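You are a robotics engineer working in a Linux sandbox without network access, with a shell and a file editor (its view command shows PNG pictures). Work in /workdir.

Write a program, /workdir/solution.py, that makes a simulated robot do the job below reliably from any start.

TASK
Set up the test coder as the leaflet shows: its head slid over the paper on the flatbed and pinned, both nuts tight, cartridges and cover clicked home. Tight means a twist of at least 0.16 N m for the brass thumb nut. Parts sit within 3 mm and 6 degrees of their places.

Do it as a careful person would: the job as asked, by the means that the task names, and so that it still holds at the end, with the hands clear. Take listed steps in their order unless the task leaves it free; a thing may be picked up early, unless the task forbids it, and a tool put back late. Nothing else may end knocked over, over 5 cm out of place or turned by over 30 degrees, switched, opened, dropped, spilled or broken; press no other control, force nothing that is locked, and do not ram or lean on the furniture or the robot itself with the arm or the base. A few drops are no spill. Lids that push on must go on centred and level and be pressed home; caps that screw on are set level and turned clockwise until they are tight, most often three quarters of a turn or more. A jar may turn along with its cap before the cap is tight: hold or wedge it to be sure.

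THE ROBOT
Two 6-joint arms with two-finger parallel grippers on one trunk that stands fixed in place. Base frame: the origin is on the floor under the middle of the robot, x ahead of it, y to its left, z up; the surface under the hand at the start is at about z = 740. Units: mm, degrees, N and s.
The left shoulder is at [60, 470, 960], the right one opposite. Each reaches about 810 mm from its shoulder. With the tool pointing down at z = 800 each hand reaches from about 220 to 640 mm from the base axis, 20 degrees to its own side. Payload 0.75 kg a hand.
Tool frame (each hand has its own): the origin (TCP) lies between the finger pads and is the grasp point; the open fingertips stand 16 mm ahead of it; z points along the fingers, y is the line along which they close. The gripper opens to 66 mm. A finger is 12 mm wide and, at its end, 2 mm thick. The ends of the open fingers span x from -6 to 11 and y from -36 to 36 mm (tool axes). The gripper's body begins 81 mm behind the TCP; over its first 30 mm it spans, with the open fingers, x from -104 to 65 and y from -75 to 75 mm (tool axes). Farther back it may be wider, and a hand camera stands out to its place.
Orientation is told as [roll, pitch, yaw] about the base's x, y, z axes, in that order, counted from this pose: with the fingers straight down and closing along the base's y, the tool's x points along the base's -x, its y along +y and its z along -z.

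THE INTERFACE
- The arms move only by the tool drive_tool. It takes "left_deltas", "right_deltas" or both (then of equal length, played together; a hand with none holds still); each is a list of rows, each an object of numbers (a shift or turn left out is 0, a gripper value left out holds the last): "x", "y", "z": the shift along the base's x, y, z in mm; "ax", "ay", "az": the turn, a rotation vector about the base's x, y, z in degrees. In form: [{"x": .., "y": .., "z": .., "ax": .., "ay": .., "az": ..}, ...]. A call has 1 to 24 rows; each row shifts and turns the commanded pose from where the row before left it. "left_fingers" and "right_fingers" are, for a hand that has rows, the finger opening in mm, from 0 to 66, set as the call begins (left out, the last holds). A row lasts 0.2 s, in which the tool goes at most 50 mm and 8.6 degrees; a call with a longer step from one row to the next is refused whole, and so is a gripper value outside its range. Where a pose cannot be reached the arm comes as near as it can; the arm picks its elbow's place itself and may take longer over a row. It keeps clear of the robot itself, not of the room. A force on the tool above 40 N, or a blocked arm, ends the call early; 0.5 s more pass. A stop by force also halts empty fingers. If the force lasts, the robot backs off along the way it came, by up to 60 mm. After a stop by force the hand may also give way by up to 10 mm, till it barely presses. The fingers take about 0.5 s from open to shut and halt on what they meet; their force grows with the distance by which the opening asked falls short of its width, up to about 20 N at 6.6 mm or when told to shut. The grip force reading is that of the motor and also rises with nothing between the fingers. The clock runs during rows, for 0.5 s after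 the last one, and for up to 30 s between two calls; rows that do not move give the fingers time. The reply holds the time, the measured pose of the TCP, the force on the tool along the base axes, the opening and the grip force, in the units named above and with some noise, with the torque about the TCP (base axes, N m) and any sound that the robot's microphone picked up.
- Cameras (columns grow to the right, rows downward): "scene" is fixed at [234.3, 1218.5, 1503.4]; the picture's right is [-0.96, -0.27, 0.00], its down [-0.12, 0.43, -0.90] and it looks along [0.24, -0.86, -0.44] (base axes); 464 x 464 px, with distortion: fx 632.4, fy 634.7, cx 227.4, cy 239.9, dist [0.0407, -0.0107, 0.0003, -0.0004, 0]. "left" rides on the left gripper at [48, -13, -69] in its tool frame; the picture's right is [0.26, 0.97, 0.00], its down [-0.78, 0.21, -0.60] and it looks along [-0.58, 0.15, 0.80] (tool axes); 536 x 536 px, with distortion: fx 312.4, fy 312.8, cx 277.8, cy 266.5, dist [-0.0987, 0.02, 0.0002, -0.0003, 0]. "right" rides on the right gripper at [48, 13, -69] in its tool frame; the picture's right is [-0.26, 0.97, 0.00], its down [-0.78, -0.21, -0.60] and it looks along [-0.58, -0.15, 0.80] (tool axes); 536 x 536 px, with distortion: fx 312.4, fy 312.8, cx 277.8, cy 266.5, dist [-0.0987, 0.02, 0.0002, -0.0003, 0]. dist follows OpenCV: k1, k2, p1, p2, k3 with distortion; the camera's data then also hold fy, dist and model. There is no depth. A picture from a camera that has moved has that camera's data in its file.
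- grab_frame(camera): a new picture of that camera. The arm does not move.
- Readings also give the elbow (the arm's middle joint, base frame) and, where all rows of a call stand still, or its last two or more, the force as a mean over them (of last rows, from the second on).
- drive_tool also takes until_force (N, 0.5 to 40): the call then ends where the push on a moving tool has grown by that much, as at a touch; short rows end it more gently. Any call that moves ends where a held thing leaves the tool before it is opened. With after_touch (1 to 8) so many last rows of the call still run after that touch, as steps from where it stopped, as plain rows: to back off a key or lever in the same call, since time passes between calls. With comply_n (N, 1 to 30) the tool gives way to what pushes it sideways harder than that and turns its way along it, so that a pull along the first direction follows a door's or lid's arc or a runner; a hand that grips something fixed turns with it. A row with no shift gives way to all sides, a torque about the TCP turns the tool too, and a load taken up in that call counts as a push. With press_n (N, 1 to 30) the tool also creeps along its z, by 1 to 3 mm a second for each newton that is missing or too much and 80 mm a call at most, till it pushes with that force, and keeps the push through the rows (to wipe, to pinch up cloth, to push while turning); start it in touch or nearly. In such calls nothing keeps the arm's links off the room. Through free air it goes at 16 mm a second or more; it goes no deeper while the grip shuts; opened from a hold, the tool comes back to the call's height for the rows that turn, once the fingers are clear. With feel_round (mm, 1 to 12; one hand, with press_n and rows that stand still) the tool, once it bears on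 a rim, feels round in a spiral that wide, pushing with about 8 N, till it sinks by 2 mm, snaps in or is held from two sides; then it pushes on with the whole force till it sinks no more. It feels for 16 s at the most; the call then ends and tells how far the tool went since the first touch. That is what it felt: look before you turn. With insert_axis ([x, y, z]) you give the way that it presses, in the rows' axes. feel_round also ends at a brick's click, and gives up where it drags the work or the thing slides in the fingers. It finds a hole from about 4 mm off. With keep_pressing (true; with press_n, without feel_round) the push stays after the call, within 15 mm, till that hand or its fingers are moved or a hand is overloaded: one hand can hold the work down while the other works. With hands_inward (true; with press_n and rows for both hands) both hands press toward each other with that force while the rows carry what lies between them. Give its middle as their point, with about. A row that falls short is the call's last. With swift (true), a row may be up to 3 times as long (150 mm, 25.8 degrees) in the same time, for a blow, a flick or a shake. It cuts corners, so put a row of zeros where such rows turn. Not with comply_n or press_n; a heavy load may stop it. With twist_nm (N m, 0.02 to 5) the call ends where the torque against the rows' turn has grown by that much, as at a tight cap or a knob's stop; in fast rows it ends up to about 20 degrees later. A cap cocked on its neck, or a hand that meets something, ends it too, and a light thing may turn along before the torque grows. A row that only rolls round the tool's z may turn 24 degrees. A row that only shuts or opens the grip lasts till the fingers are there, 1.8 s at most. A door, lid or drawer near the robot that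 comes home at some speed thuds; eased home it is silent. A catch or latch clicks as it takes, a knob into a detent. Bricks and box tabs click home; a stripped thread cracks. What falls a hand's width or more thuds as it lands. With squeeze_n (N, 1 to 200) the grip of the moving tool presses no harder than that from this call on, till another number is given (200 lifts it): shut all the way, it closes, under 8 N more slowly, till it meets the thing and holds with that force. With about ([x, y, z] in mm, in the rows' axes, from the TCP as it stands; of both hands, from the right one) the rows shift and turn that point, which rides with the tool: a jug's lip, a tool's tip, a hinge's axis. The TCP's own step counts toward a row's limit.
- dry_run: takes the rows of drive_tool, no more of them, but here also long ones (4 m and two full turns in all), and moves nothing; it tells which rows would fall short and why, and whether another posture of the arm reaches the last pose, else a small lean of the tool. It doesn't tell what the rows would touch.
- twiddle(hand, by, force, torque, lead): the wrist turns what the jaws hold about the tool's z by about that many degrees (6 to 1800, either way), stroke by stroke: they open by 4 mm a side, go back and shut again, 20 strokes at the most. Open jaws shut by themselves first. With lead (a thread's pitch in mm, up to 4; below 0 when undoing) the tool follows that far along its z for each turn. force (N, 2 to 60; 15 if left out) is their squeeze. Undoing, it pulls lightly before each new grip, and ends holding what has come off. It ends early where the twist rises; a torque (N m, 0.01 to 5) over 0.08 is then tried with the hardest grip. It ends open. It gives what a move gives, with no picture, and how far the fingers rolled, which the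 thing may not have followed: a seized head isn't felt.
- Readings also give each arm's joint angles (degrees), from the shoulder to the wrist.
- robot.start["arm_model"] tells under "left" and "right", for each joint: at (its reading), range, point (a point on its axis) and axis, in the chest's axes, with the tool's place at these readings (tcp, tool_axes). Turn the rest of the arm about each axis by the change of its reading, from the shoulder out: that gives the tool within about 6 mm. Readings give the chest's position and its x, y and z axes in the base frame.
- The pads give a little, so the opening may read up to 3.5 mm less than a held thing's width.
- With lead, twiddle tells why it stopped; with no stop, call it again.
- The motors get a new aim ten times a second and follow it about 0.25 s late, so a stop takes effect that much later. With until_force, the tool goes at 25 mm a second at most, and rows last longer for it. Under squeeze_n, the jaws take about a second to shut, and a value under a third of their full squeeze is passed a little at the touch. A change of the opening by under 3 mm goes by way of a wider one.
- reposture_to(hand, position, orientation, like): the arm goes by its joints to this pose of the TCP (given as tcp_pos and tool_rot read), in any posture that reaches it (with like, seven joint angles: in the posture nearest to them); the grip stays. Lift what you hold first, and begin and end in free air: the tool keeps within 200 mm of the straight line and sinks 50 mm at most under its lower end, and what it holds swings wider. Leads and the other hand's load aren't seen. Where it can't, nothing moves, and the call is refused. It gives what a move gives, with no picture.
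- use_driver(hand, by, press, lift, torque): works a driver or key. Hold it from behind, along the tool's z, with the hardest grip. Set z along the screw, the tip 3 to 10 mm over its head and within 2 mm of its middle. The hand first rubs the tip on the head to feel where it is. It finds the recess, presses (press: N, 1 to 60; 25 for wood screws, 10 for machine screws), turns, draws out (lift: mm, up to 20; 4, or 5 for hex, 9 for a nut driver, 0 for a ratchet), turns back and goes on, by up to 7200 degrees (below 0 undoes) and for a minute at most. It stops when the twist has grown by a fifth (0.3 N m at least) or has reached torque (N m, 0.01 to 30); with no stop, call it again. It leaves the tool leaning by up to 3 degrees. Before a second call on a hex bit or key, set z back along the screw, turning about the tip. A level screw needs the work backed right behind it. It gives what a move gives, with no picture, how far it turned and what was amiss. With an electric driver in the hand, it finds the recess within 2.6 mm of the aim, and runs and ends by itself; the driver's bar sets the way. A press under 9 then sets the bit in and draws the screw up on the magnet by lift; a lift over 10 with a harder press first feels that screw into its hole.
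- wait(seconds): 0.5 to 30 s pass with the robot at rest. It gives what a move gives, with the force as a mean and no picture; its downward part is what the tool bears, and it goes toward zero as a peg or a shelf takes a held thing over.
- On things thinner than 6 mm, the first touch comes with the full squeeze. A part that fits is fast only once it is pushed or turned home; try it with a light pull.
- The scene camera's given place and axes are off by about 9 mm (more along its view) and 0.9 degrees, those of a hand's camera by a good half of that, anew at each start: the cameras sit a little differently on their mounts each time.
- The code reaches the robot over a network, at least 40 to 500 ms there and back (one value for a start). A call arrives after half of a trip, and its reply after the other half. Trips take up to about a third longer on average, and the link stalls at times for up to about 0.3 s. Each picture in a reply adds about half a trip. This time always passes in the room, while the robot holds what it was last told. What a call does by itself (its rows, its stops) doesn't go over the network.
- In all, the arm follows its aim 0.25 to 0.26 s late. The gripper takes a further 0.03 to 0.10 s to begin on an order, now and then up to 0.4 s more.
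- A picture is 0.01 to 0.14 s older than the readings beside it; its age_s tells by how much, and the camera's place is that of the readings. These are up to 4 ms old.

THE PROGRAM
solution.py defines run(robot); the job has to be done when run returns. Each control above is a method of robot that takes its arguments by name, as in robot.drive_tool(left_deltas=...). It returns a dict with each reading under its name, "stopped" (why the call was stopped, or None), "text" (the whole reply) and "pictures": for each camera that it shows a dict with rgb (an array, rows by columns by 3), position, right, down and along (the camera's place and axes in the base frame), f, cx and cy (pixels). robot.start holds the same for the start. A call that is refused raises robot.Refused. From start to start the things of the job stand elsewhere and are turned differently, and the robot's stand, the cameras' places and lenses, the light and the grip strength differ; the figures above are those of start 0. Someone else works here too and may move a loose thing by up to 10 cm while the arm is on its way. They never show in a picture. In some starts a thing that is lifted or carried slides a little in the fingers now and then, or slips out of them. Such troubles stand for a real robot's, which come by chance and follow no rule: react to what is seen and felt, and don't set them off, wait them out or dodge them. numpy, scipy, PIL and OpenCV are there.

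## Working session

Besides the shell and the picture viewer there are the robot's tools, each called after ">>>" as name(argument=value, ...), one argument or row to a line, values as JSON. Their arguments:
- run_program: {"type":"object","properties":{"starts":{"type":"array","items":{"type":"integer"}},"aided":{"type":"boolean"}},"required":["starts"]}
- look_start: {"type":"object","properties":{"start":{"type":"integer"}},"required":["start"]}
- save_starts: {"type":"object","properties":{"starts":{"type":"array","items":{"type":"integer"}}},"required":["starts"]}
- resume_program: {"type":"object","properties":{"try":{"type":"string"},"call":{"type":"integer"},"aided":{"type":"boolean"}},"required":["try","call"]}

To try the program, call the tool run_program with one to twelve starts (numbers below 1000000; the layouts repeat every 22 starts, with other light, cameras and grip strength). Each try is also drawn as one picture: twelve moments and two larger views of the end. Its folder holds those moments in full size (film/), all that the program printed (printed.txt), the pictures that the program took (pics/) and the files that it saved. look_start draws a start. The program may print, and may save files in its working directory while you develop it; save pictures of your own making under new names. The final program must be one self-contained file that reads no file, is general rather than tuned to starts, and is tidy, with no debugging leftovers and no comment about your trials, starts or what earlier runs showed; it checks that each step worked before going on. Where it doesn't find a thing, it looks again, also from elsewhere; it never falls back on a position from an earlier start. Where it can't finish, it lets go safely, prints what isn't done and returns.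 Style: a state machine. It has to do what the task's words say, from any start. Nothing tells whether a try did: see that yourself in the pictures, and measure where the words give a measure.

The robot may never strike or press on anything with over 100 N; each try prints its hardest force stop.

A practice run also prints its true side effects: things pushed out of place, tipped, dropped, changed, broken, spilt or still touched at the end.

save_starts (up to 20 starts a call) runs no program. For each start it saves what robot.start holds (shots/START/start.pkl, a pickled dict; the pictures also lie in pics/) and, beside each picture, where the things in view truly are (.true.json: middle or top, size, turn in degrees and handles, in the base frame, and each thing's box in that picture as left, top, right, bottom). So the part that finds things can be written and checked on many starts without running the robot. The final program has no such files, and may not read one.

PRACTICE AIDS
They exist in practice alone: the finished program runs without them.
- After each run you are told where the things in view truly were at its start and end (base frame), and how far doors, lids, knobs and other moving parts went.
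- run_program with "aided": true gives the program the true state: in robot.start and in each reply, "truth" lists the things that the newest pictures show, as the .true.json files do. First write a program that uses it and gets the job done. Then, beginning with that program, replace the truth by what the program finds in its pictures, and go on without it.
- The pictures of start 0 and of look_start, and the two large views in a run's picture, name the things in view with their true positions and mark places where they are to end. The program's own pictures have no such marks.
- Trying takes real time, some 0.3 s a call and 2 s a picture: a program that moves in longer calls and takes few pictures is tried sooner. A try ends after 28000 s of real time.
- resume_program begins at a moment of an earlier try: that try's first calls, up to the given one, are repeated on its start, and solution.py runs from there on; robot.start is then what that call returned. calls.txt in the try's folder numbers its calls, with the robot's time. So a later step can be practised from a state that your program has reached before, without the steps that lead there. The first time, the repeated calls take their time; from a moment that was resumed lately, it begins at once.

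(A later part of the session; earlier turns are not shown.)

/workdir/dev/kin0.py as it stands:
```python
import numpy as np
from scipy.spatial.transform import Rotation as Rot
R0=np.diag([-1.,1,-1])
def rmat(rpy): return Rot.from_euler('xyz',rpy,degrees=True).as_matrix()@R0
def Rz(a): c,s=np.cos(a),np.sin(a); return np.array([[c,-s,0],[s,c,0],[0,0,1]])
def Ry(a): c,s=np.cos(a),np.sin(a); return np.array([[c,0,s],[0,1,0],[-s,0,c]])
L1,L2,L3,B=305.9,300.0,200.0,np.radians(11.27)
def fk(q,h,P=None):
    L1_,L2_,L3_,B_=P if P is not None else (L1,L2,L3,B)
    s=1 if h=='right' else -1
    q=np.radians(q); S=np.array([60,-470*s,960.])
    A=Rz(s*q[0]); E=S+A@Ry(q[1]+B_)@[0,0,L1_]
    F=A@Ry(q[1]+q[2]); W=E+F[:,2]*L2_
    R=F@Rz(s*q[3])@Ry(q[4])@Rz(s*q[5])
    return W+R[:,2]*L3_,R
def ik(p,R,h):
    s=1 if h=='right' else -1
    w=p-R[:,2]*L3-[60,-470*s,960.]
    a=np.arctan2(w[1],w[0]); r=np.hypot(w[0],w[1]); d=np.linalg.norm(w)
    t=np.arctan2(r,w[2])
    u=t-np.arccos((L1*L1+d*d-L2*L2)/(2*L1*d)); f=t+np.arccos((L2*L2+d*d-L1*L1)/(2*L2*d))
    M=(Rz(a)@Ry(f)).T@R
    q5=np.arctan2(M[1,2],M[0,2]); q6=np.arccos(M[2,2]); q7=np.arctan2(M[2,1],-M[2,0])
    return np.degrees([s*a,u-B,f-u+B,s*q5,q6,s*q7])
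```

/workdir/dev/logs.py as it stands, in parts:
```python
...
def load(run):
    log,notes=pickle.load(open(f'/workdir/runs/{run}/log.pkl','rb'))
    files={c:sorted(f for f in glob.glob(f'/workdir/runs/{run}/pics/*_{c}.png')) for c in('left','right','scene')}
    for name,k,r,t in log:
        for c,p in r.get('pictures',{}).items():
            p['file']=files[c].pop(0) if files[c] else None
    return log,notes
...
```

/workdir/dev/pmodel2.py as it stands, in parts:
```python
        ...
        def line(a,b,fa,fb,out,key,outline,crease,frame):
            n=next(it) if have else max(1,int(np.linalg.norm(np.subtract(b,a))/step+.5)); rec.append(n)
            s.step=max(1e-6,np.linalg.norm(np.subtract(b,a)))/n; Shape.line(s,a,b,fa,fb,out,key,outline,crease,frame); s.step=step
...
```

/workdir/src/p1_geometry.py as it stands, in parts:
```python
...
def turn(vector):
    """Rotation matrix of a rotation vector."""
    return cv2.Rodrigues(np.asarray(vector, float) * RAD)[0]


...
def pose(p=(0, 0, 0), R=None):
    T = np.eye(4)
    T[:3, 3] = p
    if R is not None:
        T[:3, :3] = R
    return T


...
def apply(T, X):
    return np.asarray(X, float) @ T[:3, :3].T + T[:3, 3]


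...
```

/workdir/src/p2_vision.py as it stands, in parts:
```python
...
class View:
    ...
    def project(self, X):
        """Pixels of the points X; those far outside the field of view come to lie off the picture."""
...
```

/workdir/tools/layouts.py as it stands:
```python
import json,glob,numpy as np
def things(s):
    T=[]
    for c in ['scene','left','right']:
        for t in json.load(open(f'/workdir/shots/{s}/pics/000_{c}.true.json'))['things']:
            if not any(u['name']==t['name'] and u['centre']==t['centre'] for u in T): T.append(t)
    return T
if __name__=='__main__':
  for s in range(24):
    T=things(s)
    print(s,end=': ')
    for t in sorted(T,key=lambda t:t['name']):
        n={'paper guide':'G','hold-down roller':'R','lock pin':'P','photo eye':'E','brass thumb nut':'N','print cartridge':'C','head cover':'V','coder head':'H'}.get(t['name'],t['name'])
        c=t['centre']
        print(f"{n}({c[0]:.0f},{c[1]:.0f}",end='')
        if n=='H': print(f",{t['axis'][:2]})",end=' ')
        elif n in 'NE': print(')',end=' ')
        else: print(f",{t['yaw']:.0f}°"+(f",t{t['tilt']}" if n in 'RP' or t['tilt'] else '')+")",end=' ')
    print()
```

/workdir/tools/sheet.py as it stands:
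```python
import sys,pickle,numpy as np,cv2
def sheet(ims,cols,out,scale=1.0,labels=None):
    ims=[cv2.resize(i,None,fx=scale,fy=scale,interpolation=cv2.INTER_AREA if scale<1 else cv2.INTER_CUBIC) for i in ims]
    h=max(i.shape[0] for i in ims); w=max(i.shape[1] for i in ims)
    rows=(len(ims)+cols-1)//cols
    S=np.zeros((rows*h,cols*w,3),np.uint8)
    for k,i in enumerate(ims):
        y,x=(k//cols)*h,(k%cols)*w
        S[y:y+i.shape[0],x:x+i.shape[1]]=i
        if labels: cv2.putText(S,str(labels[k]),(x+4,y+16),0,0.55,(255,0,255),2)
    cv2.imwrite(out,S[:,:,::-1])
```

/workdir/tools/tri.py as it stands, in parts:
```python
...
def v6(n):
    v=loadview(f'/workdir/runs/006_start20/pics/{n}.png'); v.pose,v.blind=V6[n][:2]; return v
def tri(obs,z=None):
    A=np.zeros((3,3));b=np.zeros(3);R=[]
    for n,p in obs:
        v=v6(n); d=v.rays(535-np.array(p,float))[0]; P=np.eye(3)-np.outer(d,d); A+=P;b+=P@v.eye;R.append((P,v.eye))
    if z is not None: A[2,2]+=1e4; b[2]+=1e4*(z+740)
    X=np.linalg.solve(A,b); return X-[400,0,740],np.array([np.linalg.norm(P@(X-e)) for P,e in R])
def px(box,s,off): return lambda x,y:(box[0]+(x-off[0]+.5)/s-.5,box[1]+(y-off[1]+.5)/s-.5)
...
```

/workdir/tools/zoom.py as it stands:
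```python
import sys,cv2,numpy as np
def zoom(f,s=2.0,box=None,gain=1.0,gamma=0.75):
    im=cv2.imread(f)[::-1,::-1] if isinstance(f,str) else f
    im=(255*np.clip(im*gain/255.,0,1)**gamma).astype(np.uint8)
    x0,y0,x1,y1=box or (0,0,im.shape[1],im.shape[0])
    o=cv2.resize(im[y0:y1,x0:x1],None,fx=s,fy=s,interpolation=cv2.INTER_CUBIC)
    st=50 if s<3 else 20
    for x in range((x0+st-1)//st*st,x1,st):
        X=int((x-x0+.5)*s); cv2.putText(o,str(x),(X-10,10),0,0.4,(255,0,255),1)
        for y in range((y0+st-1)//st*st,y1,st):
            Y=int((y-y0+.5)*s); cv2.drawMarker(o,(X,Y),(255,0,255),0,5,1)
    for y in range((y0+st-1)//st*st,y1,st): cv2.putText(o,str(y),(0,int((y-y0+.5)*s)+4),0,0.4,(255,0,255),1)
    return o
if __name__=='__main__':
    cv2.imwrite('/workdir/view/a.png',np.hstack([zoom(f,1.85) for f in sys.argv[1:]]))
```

```bash
cd /workdir; cat > tools/cal6.py <<'EOF'
from cal3 import *
from kin0 import ik,fk
L=pickle.load(open('runs/007_start20/log.pkl','rb')); h='right'
r0=L[0][1]; p=np.array(r0[h+'_tcp_pos'])+[0,0,7]; R=rmat(r0[h+'_tool_rot'])@turn((-.7,-.8,0)); pc=None
for i,(rows,r) in enumerate(L):
    for row in rows:
        p=p+[row.get(c,0) for c in 'xyz']; R=turn([row.get(c,0) for c in('ax','ay','az')])@R
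    q=ik(np.array(r[h+'_tcp_pos']),rmat(r[h+'_tool_rot']),h); qc=ik(p,R,h)
    if pc is not None and (i<38 or i>=108 and i<136): print(i,'dcmd',qc-pc,'dq',q-pq,'lead',qc-q,r[h+'_contact_force'])
    pc=qc;pq=q
EOF
python tools/cal6.py
```

```text
1 dcmd [0. 0. 0. 0. 0. 0.] dq [ 0.   -0.04  0.08 -0.02 -0.18  0.01] lead [ 0.08 -0.82 -0.17 -0.17  0.09  0.1 ] [2.4, 2.1, 1.1]
2 dcmd [0. 0. 0. 0. 0. 0.] dq [ 0.01 -0.01  0.02  0.   -0.01  0.01] lead [ 0.07 -0.81 -0.19 -0.17  0.1   0.09] [2.0, 3.0, 1.7]
3 dcmd [-8.42  5.56  3.35  0.04 -8.93 -8.4 ] dq [-8.36  4.78  3.55  0.   -9.11 -8.16] lead [ 0.02 -0.03 -0.39 -0.14  0.27 -0.15] [0.9, 0.5, 2.9]
4 dcmd [0. 0. 0. 0. 0. 0.] dq [ 0.06  0.06  0.04 -0.08 -0.03  0.08] lead [-0.04 -0.09 -0.43 -0.06  0.31 -0.23] [0.3, -0.1, 2.4]
5 dcmd [0. 0. 0. 0. 0. 0.] dq [-0.04  0.04  0.06  0.07 -0.02 -0.06] lead [-0.   -0.13 -0.49 -0.14  0.33 -0.17] [-0.1, 0.5, 2.4]
6 dcmd [-0.17  0.28 -0.43  0.    0.15 -0.18] dq [-0.13  0.3   0.01 -0.01 -0.03 -0.33] lead [-0.04 -0.15 -0.93 -0.12  0.51 -0.02] [-4.8, -3.7, -0.7]
7 dcmd [-0.17  0.28 -0.43  0.    0.15 -0.17] dq [-0.05  0.3  -0.54 -0.08  0.31 -0.03] lead [-0.17 -0.17 -0.82 -0.05  0.35 -0.16] [-5.6, -4.3, 0.1]
8 dcmd [-0.17  0.28 -0.44  0.    0.15 -0.17] dq [-0.23  0.27 -0.39  0.07  0.2  -0.15] lead [-0.11 -0.15 -0.87 -0.12  0.31 -0.18] [-4.9, -5.8, -1.8]
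9 dcmd [-0.17  0.28 -0.44  0.    0.16 -0.17] dq [-0.22  0.32 -0.45 -0.    0.12 -0.22] lead [-0.05 -0.19 -0.86 -0.11  0.34 -0.13] [-5.2, -4.7, -1.0]
10 dcmd [-0.17  0.28 -0.44  0.    0.16 -0.17] dq [-0.07  0.35 -0.52 -0.    0.18 -0.17] lead [-0.15 -0.26 -0.78 -0.11  0.32 -0.13] [-5.9, -4.5, -1.5]
11 dcmd [-0.17  0.29 -0.45  0.    0.16 -0.17] dq [-0.21  0.27 -0.38 -0.    0.11 -0.11] lead [-0.12 -0.24 -0.84 -0.11  0.37 -0.19] [-6.2, -3.8, -0.4]
12 dcmd [-0.17  0.29 -0.45  0.    0.16 -0.17] dq [-0.19  0.3  -0.52 -0.    0.21 -0.19] lead [-0.1  -0.26 -0.78 -0.11  0.32 -0.18] [-4.6, -4.4, -1.3]
13 dcmd [-0.17  0.29 -0.45  0.    0.16 -0.17] dq [-0.1   0.3  -0.51 -0.    0.21 -0.2 ] lead [-0.17 -0.26 -0.72 -0.1   0.27 -0.15] [-5.6, -5.4, -2.1]
14 dcmd [ 0.17 -0.29  0.45 -0.   -0.16  0.17] dq [-0.08  0.03 -0.01  0.   -0.02  0.02] lead [ 0.08 -0.58 -0.26 -0.1   0.13 -0.  ] [-0.1, -0.7, 1.3]
15 dcmd [ 0.17 -0.29  0.45 -0.   -0.16  0.17] dq [ 0.11 -0.02  0.29  0.06 -0.05 -0.01] lead [ 0.14 -0.85 -0.1  -0.17  0.02  0.17] [2.6, 1.4, 0.6]
16 dcmd [ 0.17 -0.29  0.45 -0.   -0.16  0.17] dq [ 0.15  0.05  0.32 -0.01 -0.09  0.15] lead [ 0.16 -1.18  0.02 -0.15 -0.05  0.19] [4.4, 3.5, 1.6]
17 dcmd [ 0.17 -0.28  0.44 -0.   -0.16  0.17] dq [ 0.1  -0.05  0.56 -0.01 -0.22  0.1 ] lead [ 0.23 -1.41 -0.09 -0.14  0.01  0.26] [5.1, 5.4, 0.0]
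18 dcmd [ 0.17 -0.28  0.44 -0.   -0.16  0.17] dq [ 0.25 -0.05  0.32 -0.   -0.13  0.15] lead [ 0.15 -1.65  0.03 -0.14 -0.02  0.29] [5.7, 5.6, 0.1]
19 dcmd [ 0.17 -0.28  0.44 -0.   -0.15  0.17] dq [ 0.11 -0.04  0.49 -0.01 -0.16  0.21] lead [ 0.21 -1.88 -0.02 -0.13 -0.01  0.25] [6.9, 5.6, -0.6]
20 dcmd [ 0.17 -0.28  0.43 -0.   -0.15  0.17] dq [ 0.23 -0.24  0.44  0.   -0.2   0.12] lead [ 0.16 -1.93 -0.03 -0.14  0.04  0.3 ] [7.9, 6.4, 0.6]
21 dcmd [ 0.17 -0.28  0.43 -0.   -0.15  0.18] dq [ 0.09 -0.26  0.4   0.01 -0.13  0.19] lead [ 0.24 -1.94  0.   -0.14  0.02  0.29] [6.7, 6.1, -0.6]
22 dcmd [-0.17  0.28 -0.43  0.    0.15 -0.18] dq [ 0.01 -0.02 -0.    0.    0.03  0.01] lead [ 0.06 -1.64 -0.42 -0.14  0.15  0.1 ] [2.7, 1.7, -2.4]
23 dcmd [-0.17  0.28 -0.43  0.    0.15 -0.17] dq [-0.01 -0.1   0.09  0.01 -0.13 -0.01] lead [-0.1  -1.26 -0.94 -0.15  0.43 -0.06] [-0.2, -0.4, -1.8]
24 dcmd [-0.17  0.28 -0.44  0.    0.15 -0.17] dq [-0.21 -0.01 -0.47  0.01  0.19 -0.11] lead [-0.06 -0.97 -0.91 -0.16  0.39 -0.12] [-1.3, -2.5, -2.7]
25 dcmd [-0.17  0.28 -0.44  0.    0.16 -0.17] dq [-0.14 -0.03 -0.65 -0.06  0.32 -0.13] lead [-0.09 -0.66 -0.7  -0.09  0.23 -0.17] [-3.7, -3.6, -2.5]
26 dcmd [-0.17  0.28 -0.44  0.    0.16 -0.17] dq [-0.08  0.06 -0.46  0.01  0.11 -0.18] lead [-0.18 -0.44 -0.69 -0.1   0.27 -0.16] [-5.2, -3.9, -1.7]
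27 dcmd [-0.17  0.29 -0.45  0.    0.16 -0.17] dq [-0.27  0.23 -0.5   0.01  0.13 -0.17] lead [-0.08 -0.38 -0.64 -0.11  0.31 -0.16] [-5.7, -5.5, -1.2]
28 dcmd [-0.17  0.29 -0.45  0.    0.16 -0.17] dq [-0.15  0.22 -0.28 -0.    0.07 -0.15] lead [-0.1  -0.31 -0.81 -0.11  0.4  -0.18] [-5.3, -4.5, -0.6]
29 dcmd [-0.17  0.29 -0.45  0.    0.16 -0.17] dq [-0.15  0.29 -0.54 -0.    0.25 -0.15] lead [-0.12 -0.31 -0.72 -0.1   0.32 -0.2 ] [-4.7, -4.1, -1.5]
30 dcmd [ 0.18  0.26 -0.41 -0.    0.15  0.18] dq [-0.    0.13 -0.36  0.01  0.09 -0.01] lead [ 0.07 -0.18 -0.77 -0.11  0.38 -0.01] [-5.2, -4.6, -1.5]
31 dcmd [ 0.18  0.26 -0.42 -0.    0.15  0.18] dq [ 0.12  0.37 -0.47  0.07  0.17  0.01] lead [ 0.13 -0.29 -0.72 -0.18  0.36  0.17] [-5.0, -4.2, -2.0]
32 dcmd [ 0.18  0.27 -0.42 -0.    0.16  0.18] dq [ 0.1   0.18 -0.25  0.    0.07  0.1 ] lead [ 0.21 -0.2  -0.89 -0.18  0.45  0.25] [-5.4, -4.8, -1.6]
33 dcmd [ 0.18  0.27 -0.42 -0.    0.16  0.18] dq [ 0.28  0.36 -0.53 -0.07  0.24  0.19] lead [ 0.12 -0.29 -0.79 -0.11  0.37  0.24] [-5.2, -5.0, -1.1]
34 dcmd [ 0.18  0.27 -0.43 -0.    0.16  0.18] dq [ 0.06  0.34 -0.7   0.08  0.29  0.04] lead [ 0.24 -0.36 -0.51 -0.19  0.23  0.38] [-5.4, -5.2, -1.1]
35 dcmd [ 0.18  0.27 -0.43 -0.    0.16  0.18] dq [ 0.21  0.27 -0.27 -0.07  0.07  0.23] lead [ 0.21 -0.36 -0.68 -0.11  0.32  0.33] [-4.8, -5.4, -0.6]
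36 dcmd [ 0.18  0.27 -0.44 -0.    0.16  0.18] dq [ 0.16  0.24 -0.51  0.    0.26  0.16] lead [ 0.23 -0.33 -0.6  -0.12  0.22  0.35] [-5.4, -5.4, -1.3]
37 dcmd [ 0.18  0.28 -0.44 -0.    0.17  0.18] dq [ 0.16  0.23 -0.31  0.    0.08  0.26] lead [ 0.25 -0.28 -0.73 -0.12  0.31  0.27] [-5.3, -5.2, -1.5]
108 dcmd [ -1.85  11.21  -6.89 -11.77  15.01 -34.62] dq [ -1.7    9.8   -6.53 -11.52  14.76 -33.95] lead [-0.01 -0.37 -0.41 -0.53  0.03 -0.16] [-6.8, -5.2, 0.2]
109 dcmd [0. 0. 0. 0. 0. 0.] dq [ 0.    0.07 -0.05 -0.12  0.07 -0.12] lead [-0.01 -0.44 -0.36 -0.41 -0.04 -0.04] [-5.7, -5.2, -0.6]
110 dcmd [ -9.29 -17.79  20.44  38.61 -32.06  50.01] dq [ -9.27 -16.35  20.19  38.2  -32.02  49.8 ] lead [-0.03 -1.89 -0.11 -0.   -0.08  0.16] [6.5, 4.5, -0.2]
111 dcmd [0. 0. 0. 0. 0. 0.] dq [ 0.03 -0.1   0.19 -0.01 -0.18  0.17] lead [-0.06 -1.79 -0.3   0.    0.09 -0.01] [7.0, 5.3, -0.1]
112 dcmd [  0.06  15.1  -30.71 -29.39  40.49 -31.14] dq [ -0.09  13.9  -30.59 -28.76  40.47 -30.64] lead [ 0.09 -0.59 -0.42 -0.63  0.11 -0.5 ] [-7.3, -4.6, -2.6]
113 dcmd [0. 0. 0. 0. 0. 0.] dq [-0.01  0.17 -0.32 -0.05  0.28 -0.04] lead [ 0.1  -0.76 -0.1  -0.58 -0.17 -0.46] [-8.4, -4.4, -2.5]
114 dcmd [ 13.44  -8.22  26.98  -5.22 -22.78   8.09] dq [ 13.51  -6.92  26.54  -5.23 -22.76   7.24] lead [ 0.03 -2.06  0.34 -0.57 -0.19  0.39] [6.5, 6.4, -0.8]
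115 dcmd [0. 0. 0. 0. 0. 0.] dq [-0.03 -0.03  0.08 -0.01 -0.06 -0.02] lead [ 0.05 -2.04  0.26 -0.56 -0.13  0.41] [6.5, 6.3, -1.2]
116 dcmd [-16.3  -11.19  -0.35  28.25  -6.9  -22.99] dq [-16.22 -11.32   0.52  27.24  -6.78 -22.16] lead [-0.03 -1.9  -0.62  0.44 -0.25 -0.42] [2.4, 1.4, -2.6]
117 dcmd [0. 0. 0. 0. 0. 0.] dq [ 0.02 -0.05 -0.11  0.16  0.01 -0.  ] lead [-0.05 -1.85 -0.51  0.28 -0.26 -0.42] [1.8, 0.9, -2.0]
118 dcmd [  7.72   2.53  11.86 -20.28 -20.69  37.6 ] dq [  7.59   0.88  11.42 -19.35 -20.85  36.86] lead [ 0.08 -0.2  -0.08 -0.65 -0.1   0.32] [-0.4, -0.1, 3.2]
119 dcmd [0. 0. 0. 0. 0. 0.] dq [-0.04 -0.01  0.1  -0.05 -0.16 -0.13] lead [ 0.13 -0.19 -0.18 -0.6   0.06  0.46] [0.5, -0.7, 1.8]
120 dcmd [ 12.21   8.31 -28.87 -10.86  32.94  10.41] dq [ 12.4    8.19 -27.8  -10.95  32.33  10.75] lead [-0.07 -0.07 -1.25 -0.51  0.67  0.12] [-5.7, -5.6, -2.3]
121 dcmd [0. 0. 0. 0. 0. 0.] dq [ 0.02  0.09 -0.36 -0.08  0.22 -0.02] lead [-0.09 -0.16 -0.89 -0.42  0.45  0.13] [-5.9, -7.1, -1.9]
122 dcmd [-14.59 -19.45  43.29  21.47 -50.62 -44.09] dq [-14.46 -17.98  42.03  20.62 -49.36 -43.23] lead [-0.22 -1.63  0.37  0.43 -0.8  -0.73] [5.7, 4.3, -0.7]
123 dcmd [0. 0. 0. 0. 0. 0.] dq [ 0.02 -0.09  0.23  0.35 -0.26 -0.1 ] lead [-0.23 -1.54  0.14  0.08 -0.55 -0.62] [5.5, 2.9, -0.5]
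124 dcmd [ 16.97  20.69 -42.21 -15.7   61.85  67.25] dq [ 16.76  19.49 -41.58 -15.49  61.03  66.63] lead [-0.03 -0.34 -0.49 -0.13  0.28 -0.  ] [-4.4, -5.7, -2.5]
125 dcmd [0. 0. 0. 0. 0. 0.] dq [-0.    0.08 -0.13  0.01  0.16  0.09] lead [-0.03 -0.42 -0.35 -0.14  0.12 -0.09] [-5.0, -5.5, -2.0]
126 dcmd [ -9.84 -26.07  45.93  -6.01 -54.35  -0.55] dq [ -9.65 -25.02  45.29  -5.88 -53.71  -0.46] lead [-0.23 -1.47  0.29 -0.27 -0.52 -0.18] [6.1, 3.6, -1.1]
127 dcmd [0. 0. 0. 0. 0. 0.] dq [-0.05 -0.14  0.35 -0.08 -0.35 -0.08] lead [-0.18 -1.34 -0.06 -0.18 -0.17 -0.1 ] [3.6, 4.5, 0.0]
128 dcmd [ -7.49   8.69  -5.51  21.02   4.91 -70.  ] dq [ -7.47   7.6   -5.1   20.86   5.   -69.53] lead [-0.2  -0.24 -0.47 -0.02 -0.26 -0.57] [-4.8, -2.0, -0.1]
129 dcmd [0. 0. 0. 0. 0. 0.] dq [-0.    0.03 -0.06 -0.    0.03  0.  ] lead [-0.2  -0.27 -0.41 -0.02 -0.29 -0.58] [-4.3, -2.3, -0.9]
130 dcmd [ 13.55  20.02 -37.14  -7.56  39.72  -0.81] dq [ 13.34  19.9  -36.88  -7.24  39.42  -1.2 ] lead [ 0.01 -0.15 -0.67 -0.33  0.01 -0.18] [-4.7, -6.1, -0.8]
131 dcmd [0. 0. 0. 0. 0. 0.] dq [-0.01  0.19 -0.3  -0.08  0.23 -0.  ] lead [ 0.03 -0.34 -0.37 -0.26 -0.22 -0.18] [-5.0, -6.0, -0.8]
132 dcmd [ -6.15  -1.48   0.06   8.13  -6.41 -13.59] dq [ -6.19   0.08  -0.41   7.51  -5.77 -13.23] lead [ 0.06 -1.9   0.1   0.37 -0.87 -0.54] [-0.8, -0.2, -1.5]
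133 dcmd [0. 0. 0. 0. 0. 0.] dq [ 0.01 -0.06 -0.    0.   -0.14 -0.01] lead [ 0.05 -1.84  0.1   0.37 -0.73 -0.53] [0.4, 0.4, -1.5]
134 dcmd [-10.48  -1.55  -2.28  -0.12  -1.92   6.04] dq [-10.51  -1.31  -1.85   0.28  -2.18   5.45] lead [ 0.07 -2.08 -0.33 -0.03 -0.47  0.06] [1.5, 1.3, -2.7]
135 dcmd [0. 0. 0. 0. 0. 0.] dq [ 0.01  0.   -0.21 -0.02  0.01  0.01] lead [ 0.07 -2.09 -0.12 -0.01 -0.48  0.05] [3.2, 1.2, -2.2]
```

```bash
cd /workdir; python - <<'EOF'
import sys; sys.path.insert(0,'tools')
from layouts import *
for s in range(22):
    T=things(s); H=[t for t in T if t['name']=='coder head'][0]['centre']; M=np.array([H[0]-74,H[1]-147])
    print(s,M.astype(int),end=' ')
    for t in sorted(T,key=lambda t:t['name']):
        n={'paper guide':'G','lock pin':'P','photo eye':'E','brass thumb nut':'N','print cartridge':'C','head cover':'V','leaflet':'L'}.get(t['name'])
        if n: c=t['centre'][:2]-M; print(f"{n}{c[0]:.0f},{c[1]:.0f}"+(f"@{t['yaw']:.0f}" if n in 'LP' else ''),end=' ')
    print()
EOF
python - <<'EOF'
import cv2,sys,numpy as np
sys.path.insert(0,'/workdir/tools')
from sheet import sheet
ims=[cv2.imread(f'/workdir/shots/{s}/pics/000_left.png')[::-1,::-1,::-1] for s in range(22)]+[cv2.imread(f'/workdir/shots/{s}/pics/000_right.png')[::-1,::-1,::-1] for s in (0,1,3,4,9,16)]
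sheet(ims,7,'/workdir/view/a.png',0.52,list(range(22))+['r0','r1','r3','r4','r9','r16'])
EOF
```

```text
0 [ 450 -150] N252,-234 N215,-158 V-74,435 P63,-400@41 G5,-189 G-82,-186 E-127,-345 C98,341 C-120,267 C190,224 
1 [450 -50] N271,-144 N40,-377 V23,518 P193,-268@-8 G-117,-323 G-72,-255 E-82,-204 C59,364 C-52,379 C48,285 
2 [400   0] N-61,-416 N-26,-223 V71,315 P-14,-333@-156 G263,-130 G-72,-293 E285,-287 C-111,411 C-105,352 C221,-31 
3 [ 400 -200] N-4,-318 N279,-298 V32,459 P200,107@141 G202,-127 G-8,-174 E-67,-217 C150,303 C-52,302 C272,88 
4 [ 450 -100] N-68,-432 N-59,-283 V92,301 P192,-264@-85 G-125,-168 G-41,-225 E245,-338 C191,119 C-72,345 C48,428 
5 [400   0] N-2,-313 N-21,-197 V-72,312 P-17,-177@-89 G321,-245 G-54,-416 E197,-219 C47,284 C-75,504 C-17,441 
6 [ 400 -100] N-23,-439 N-89,-226 V108,332 P61,-405@-26 G-5,-214 G237,-91 E-132,-122 C-58,345 C-34,276 C230,125 
7 [400 -50] N-41,-176 N-91,-208 V139,361 P198,83@-124 G-49,-299 G226,-180 E-69,-397 C104,279 C37,293 C-15,396 
8 [400   0] N-26,-351 N268,-217 V31,479 P-117,-170@99 G209,-273 G-34,-184 E26,-391 C14,286 C87,323 C-83,456 
9 [400 100] N-6,-168 N-79,-264 V163,296 P-84,-403@-124 G-116,-184 G-78,-310 E168,-323 C-61,284 C197,197 C-86,509 
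10 [450 -50] N228,-151 N-143,-178 V167,413 P-61,-155@31 G-55,-210 G-23,-296 E-129,-130 C242,225 C-151,147 C-13,293 
11 [400   0] N-145,-124 N278,-320 V145,406 P-118,-260@-37 G36,-385 G-35,-199 E-13,-268 C-103,336 C-71,268 C12,287 
12 [400   0] N-7,-243 N-21,-330 V129,381 P-54,-189@170 G215,-204 G70,-415 E-72,-365 C43,314 C-25,411 C-156,1 
13 [ 450 -150] N-75,-255 N186,-213 V149,340 P64,-146@96 G-51,-317 G98,-444 E-103,-173 C24,257 C-138,227 C-98,459 
14 [ 400 -100] N144,-363 N-105,-221 V-44,369 P199,12@64 G247,-110 G-23,-308 E-125,-136 C-2,269 C-81,467 C99,279 
15 [400   0] N47,-384 N241,-289 V-1,390 P202,-350@-40 G-35,-205 E-48,-277 C-115,437 C21,469 C205,42 
16 [400 200] N-50,-254 N136,-415 V254,23 P-28,-344@133 G248,-119 E-112,-292 C37,444 C-119,242 C-27,361 
17 [400   0] N-90,-276 N-117,-198 V-94,385 P7,-156@-19 G-130,-344 G49,-397 E180,-233 C176,96 C-12,372 C56,405 
18 [450 100] N-146,19 N-87,-180 V-27,369 G-54,-393 G-38,-277 E27,-393 C68,309 C-37,456 C188,260 
19 [400   0] N-118,-263 N211,-238 V-22,366 G-77,-184 G-19,-263 E-103,-312 C192,160 C-5,454 C-113,531 
20 [400   0] N181,-209 N-78,-189 V-12,449 L286,298@-91 P182,-129@-13 G79,-145 G-58,-317 E-31,-188 C-47,325 C73,293 C16,253 
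21 [ 400 -100] N-17,-300 N-7,-186 V86,323 P60,-436@-168 G-95,-190 G276,-127 E-88,-260 C-63,289 C-113,357 C51,421 
```

View /workdir/view/a.png

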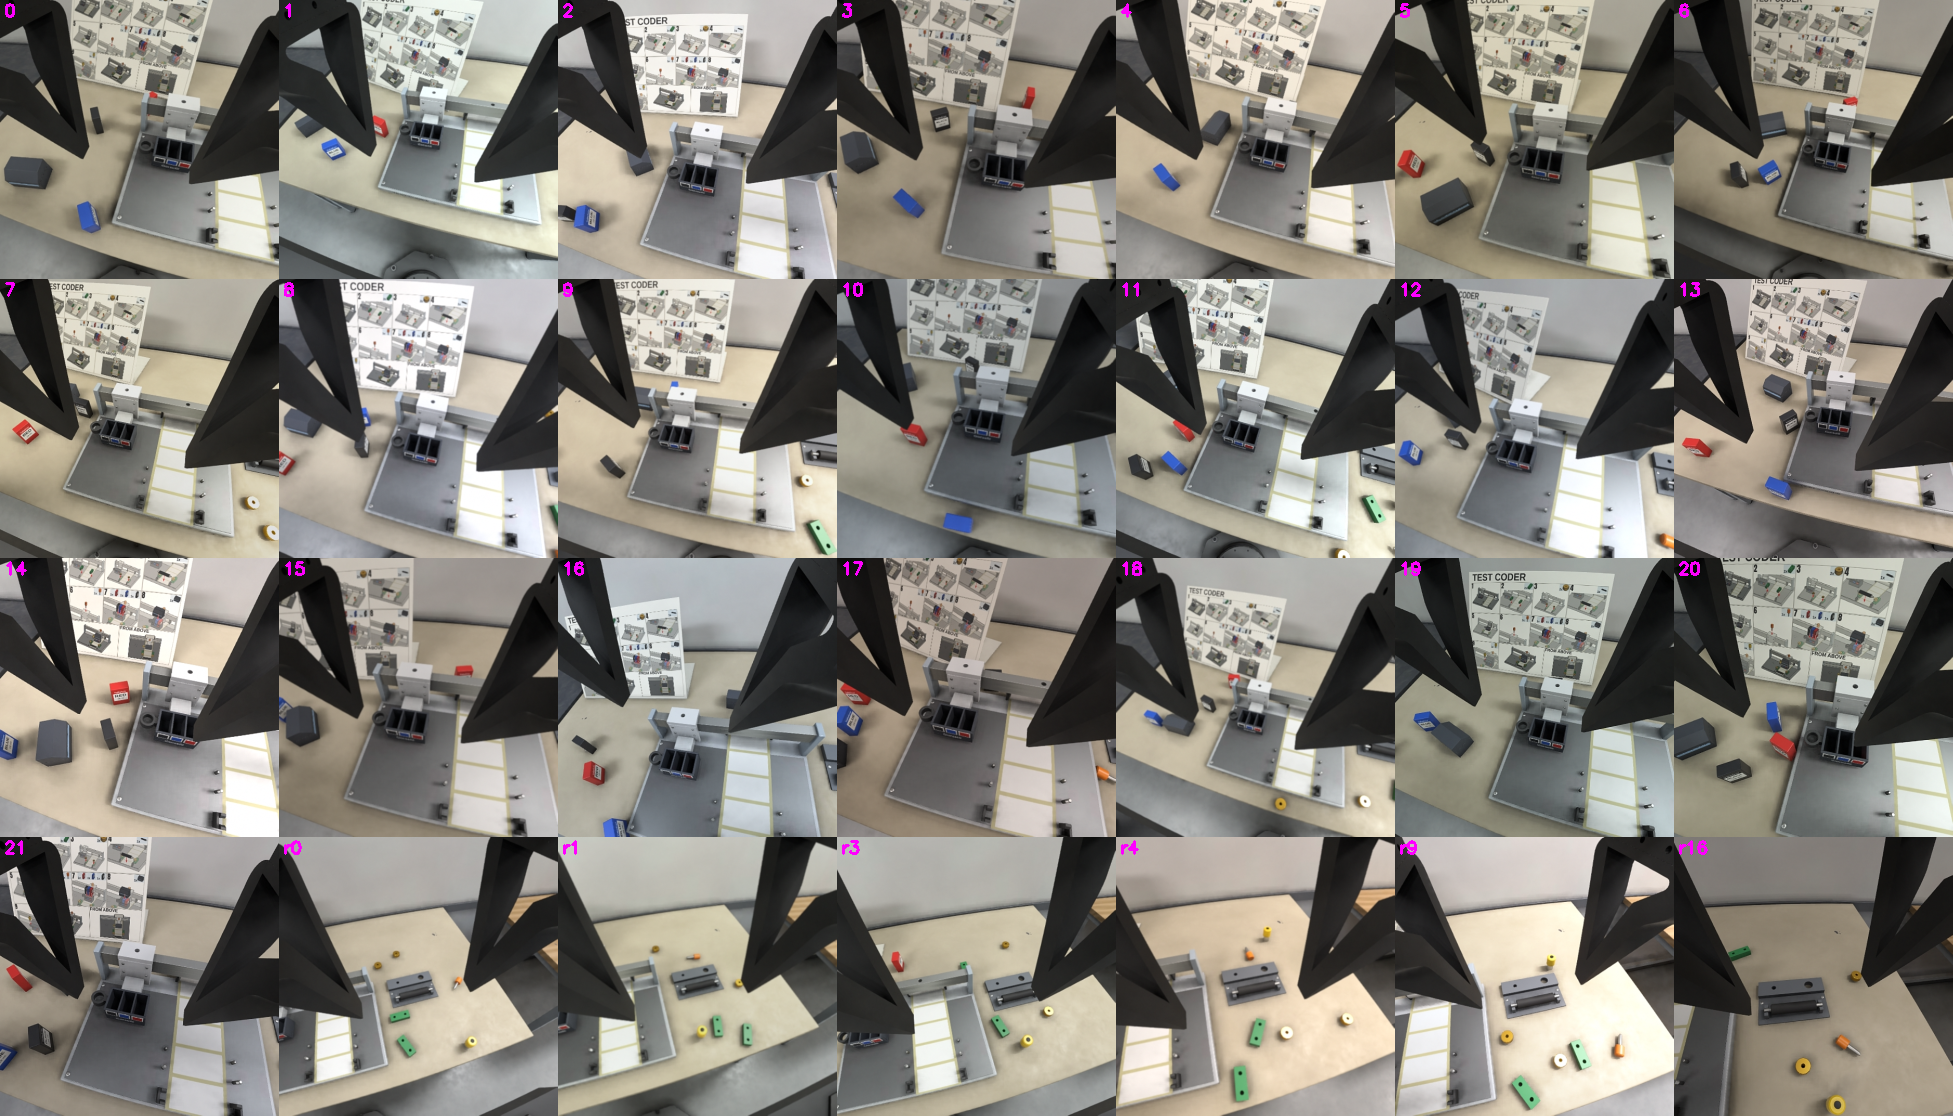

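```bash
cd /workdir; python -c "
import cv2,glob,numpy as np,sys
sys.path.insert(0,'tools')
from zoom import zoom
d='runs/006_start20/pics/'
a=[zoom(d+'025_left.png',2.6,(130,180,370,410),gamma=.55),zoom(d+'027_left.png',2.6,(60,170,300,400),gamma=.55),zoom(d+'058_right.png',2.6,(140,250,380,480),gamma=.7)]
b=[zoom('shots/14/pics/000_left.png',5.2,(30,270,150,385),gamma=.55),zoom('shots/3/pics/000_left.png',5.2,(0,230,120,345),gamma=.55),zoom(d+'037_right.png',2.6,(296,306,536,536),gamma=.9)]
cv2.imwrite('view/a.png',np.vstack([np.hstack(a),np.hstack(b)]))
"; python - <<'EOF'
import sys; sys.path.insert(0,'/workdir/tools')
from layouts import *
for s in (3,14,20,5,0): print([ (t['centre'],t['yaw']) for t in things(s) if t['name']=='head cover'])
EOF
```

```text
[([432.0, 259.0, 765.0], -137.0)]
[([356.0, 269.0, 765.0], -153.0)]
[([388.0, 449.0, 765.0], 128.0)]
[([328.0, 312.0, 765.0], 134.0)]
[([376.0, 285.0, 765.0], 101.0)]
```

View /workdir/view/a.png

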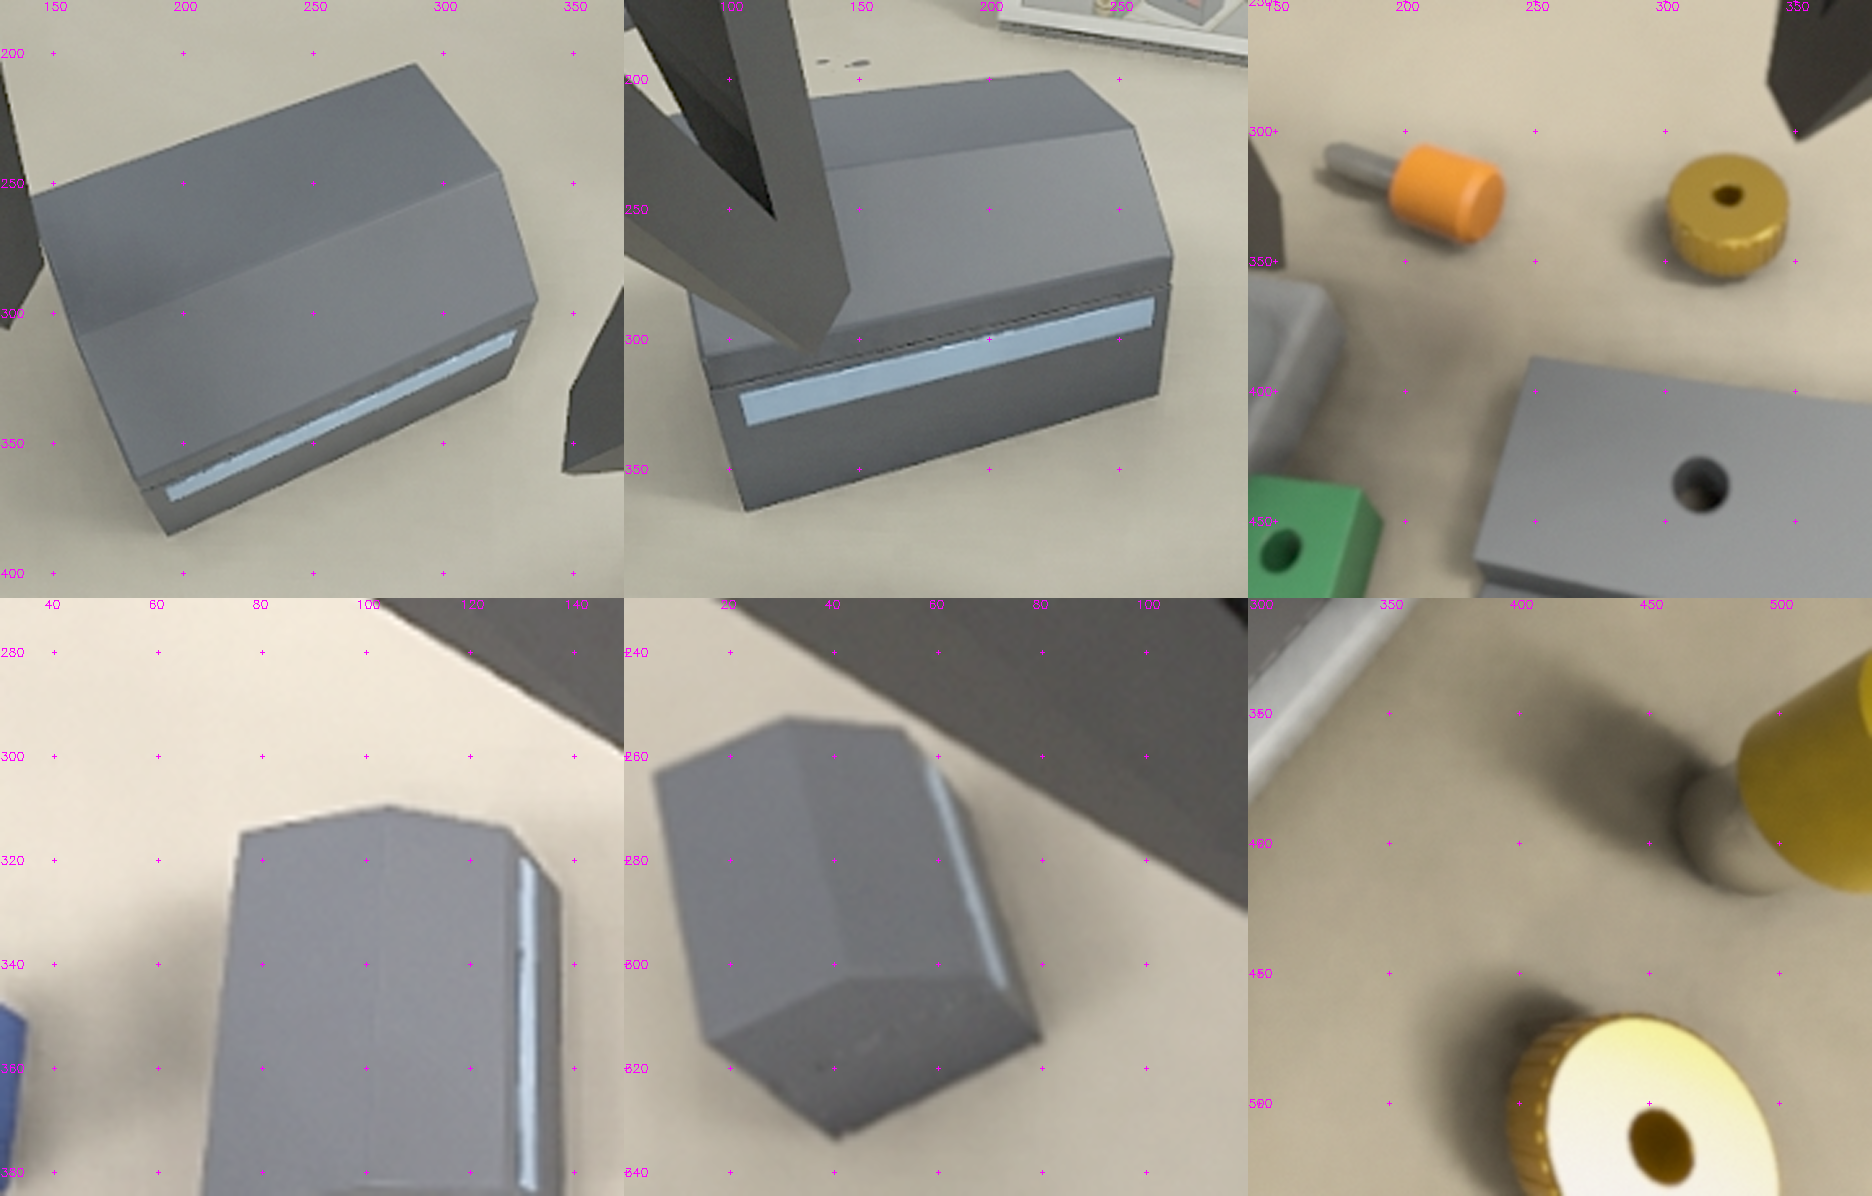

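```bash
cd /workdir; python - <<'EOF'
import sys; sys.path.insert(0,'tools')
from tri import *
from layouts import things
import json,glob
for s in range(24):
    d=pickle.load(open(f'shots/{s}/start.pkl','rb'))
    if s<6: print(d['chest position'],d['chest axes'][0],d['left_tcp_pos'],d['right_tcp_pos'])
    print(s,[(t['centre'],t['yaw'],t['size']) for t in things(s) if t['name']=='leaflet'],end='; ')
ims=[]
for n in ('000_left','030_left'):
    v=v6(n); ims.append(cv2.resize(v.rgb[::-1,::-1,::-1],None,fx=1.7,fy=1.7,interpolation=cv2.INTER_CUBIC))
cv2.imwrite('view/a.png',np.hstack(ims))
EOF
```

```text
[-0.2, -0.1, 960.0] [1.0, 0.0004, 0.0] [350.1, 37.4, 999.9] [313.3, -337.6, 1128.2]
0 []; [-0.2, 0.2, 960.1] [1.0, 0.0, 0.0] [283.9, 49.2, 1043.3] [295.1, -194.5, 1108.6]
1 []; [-0.1, -0.2, 959.9] [1.0, 0.0, 0.0] [329.9, 126.4, 1045.2] [401.7, -238.9, 1036.0]
2 []; [0.1, 0.1, 960.0] [1.0, 0.0, 0.0] [352.0, 1.6, 996.8] [306.0, -285.3, 1105.5]
3 []; [-0.0, -0.0, 959.8] [1.0, 0.0, 0.0] [348.1, 54.7, 1026.9] [350.7, -279.7, 1030.2]
4 []; [0.0, 0.0, 960.0] [1.0, 0.0, 0.0] [326.4, 134.0, 1001.9] [329.8, -124.8, 1054.1]
5 []; 6 []; 7 []; 8 []; 9 []; 10 []; 11 []; 12 []; 13 []; 14 []; 15 []; 16 []; 17 []; 18 []; 19 []; 20 [([686.0, 298.0, 873.0], -91.0, [420.0, 193.0, 265.0])]; 21 []; 22 []; 23 []; 
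```

View /workdir/view/a.png

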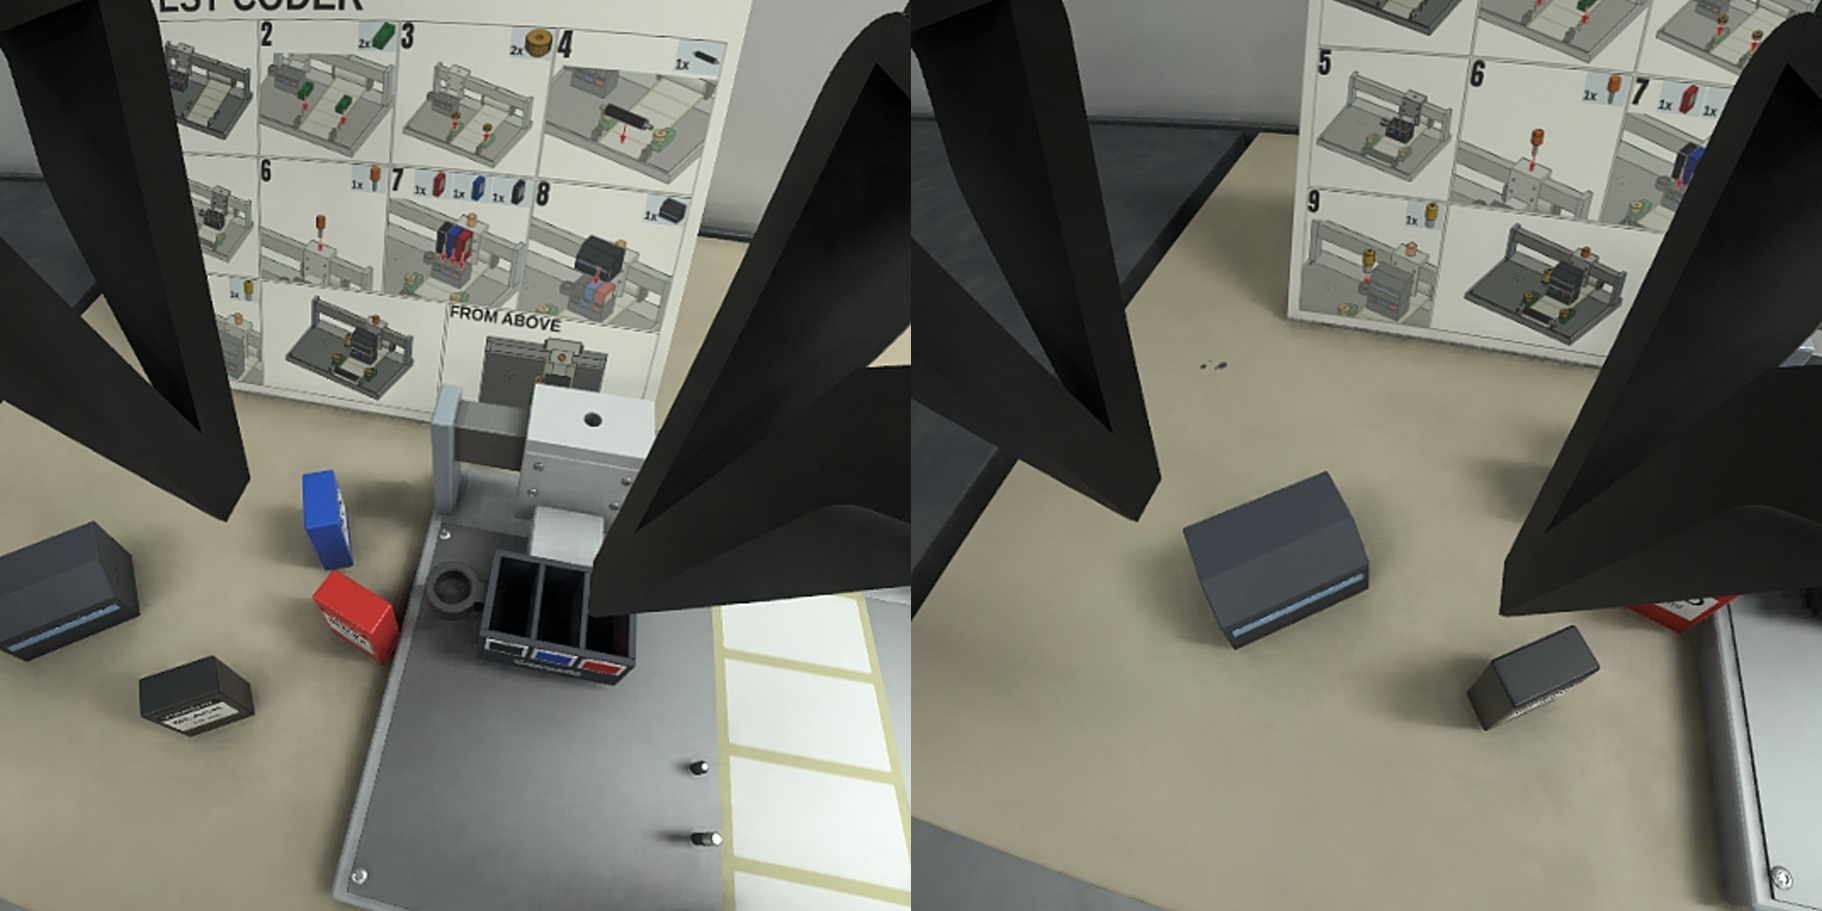

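```bash
cd /workdir; python - <<'EOF'
import sys; sys.path.insert(0,'tools')
from tri import *
a=px((0,0),1.7,(0,0)); b=px((0,0),1.7,(911,0)); X=[]
for p,q in (((260,281),(1446,203)),((258,157),(1470,58)),((390,164),(1632,71)),((264,386),(1432,324))):
    x,e=tri([('000_left',a(*p)),('030_left',b(*q))]); print(x,e); X.append(x)
print(tri([('030_left',b(1288,317))],0))
X=np.array(X); print(np.degrees(np.arctan2(*(X[1]-X[3])[[0,2]])))
# rectified
for lean,x0 in((25,193),):
    T=pose((400+x0,299,740),turn((0,0,-1))@turn((0,lean,0)))
    u,w=np.meshgrid(np.arange(230,-230,-.5),np.arange(310,-10,-.5)); P=apply(T,np.stack([0*u,u,w],-1)); ims=[]
    for n in('000_left','030_left'):
        v=v6(n); ims.append(cv2.remap(v.rgb[:,:,::-1],*v.project(P).astype(np.float32).transpose(2,0,1),cv2.INTER_CUBIC))
    for im in ims:
        for y in range(-200,201,50): cv2.putText(im,str(y),(int((230-y)*2)-10,630),0,.45,(255,0,255),1); cv2.line(im,(int((230-y)*2),600),(int((230-y)*2),615),(255,0,255))
        for z in range(0,301,50): cv2.putText(im,str(z)+'-',(0,int((310-z)*2)+4),0,.45,(255,0,255),1)
    cv2.imwrite('view/a.png',np.hstack(ims))
EOF
```

```text
[238.84 399.9   86.57] [2.4 2.4]
[281.5  398.67 163.91] [1.82 1.82]
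[282.6  298.81 164.9 ] [2.61 2.61]
[192.24 395.98  17.63] [3.28 3.28]
(array([202.8 , 511.25,   0.  ]), array([0.]))
31.392192900575907
```

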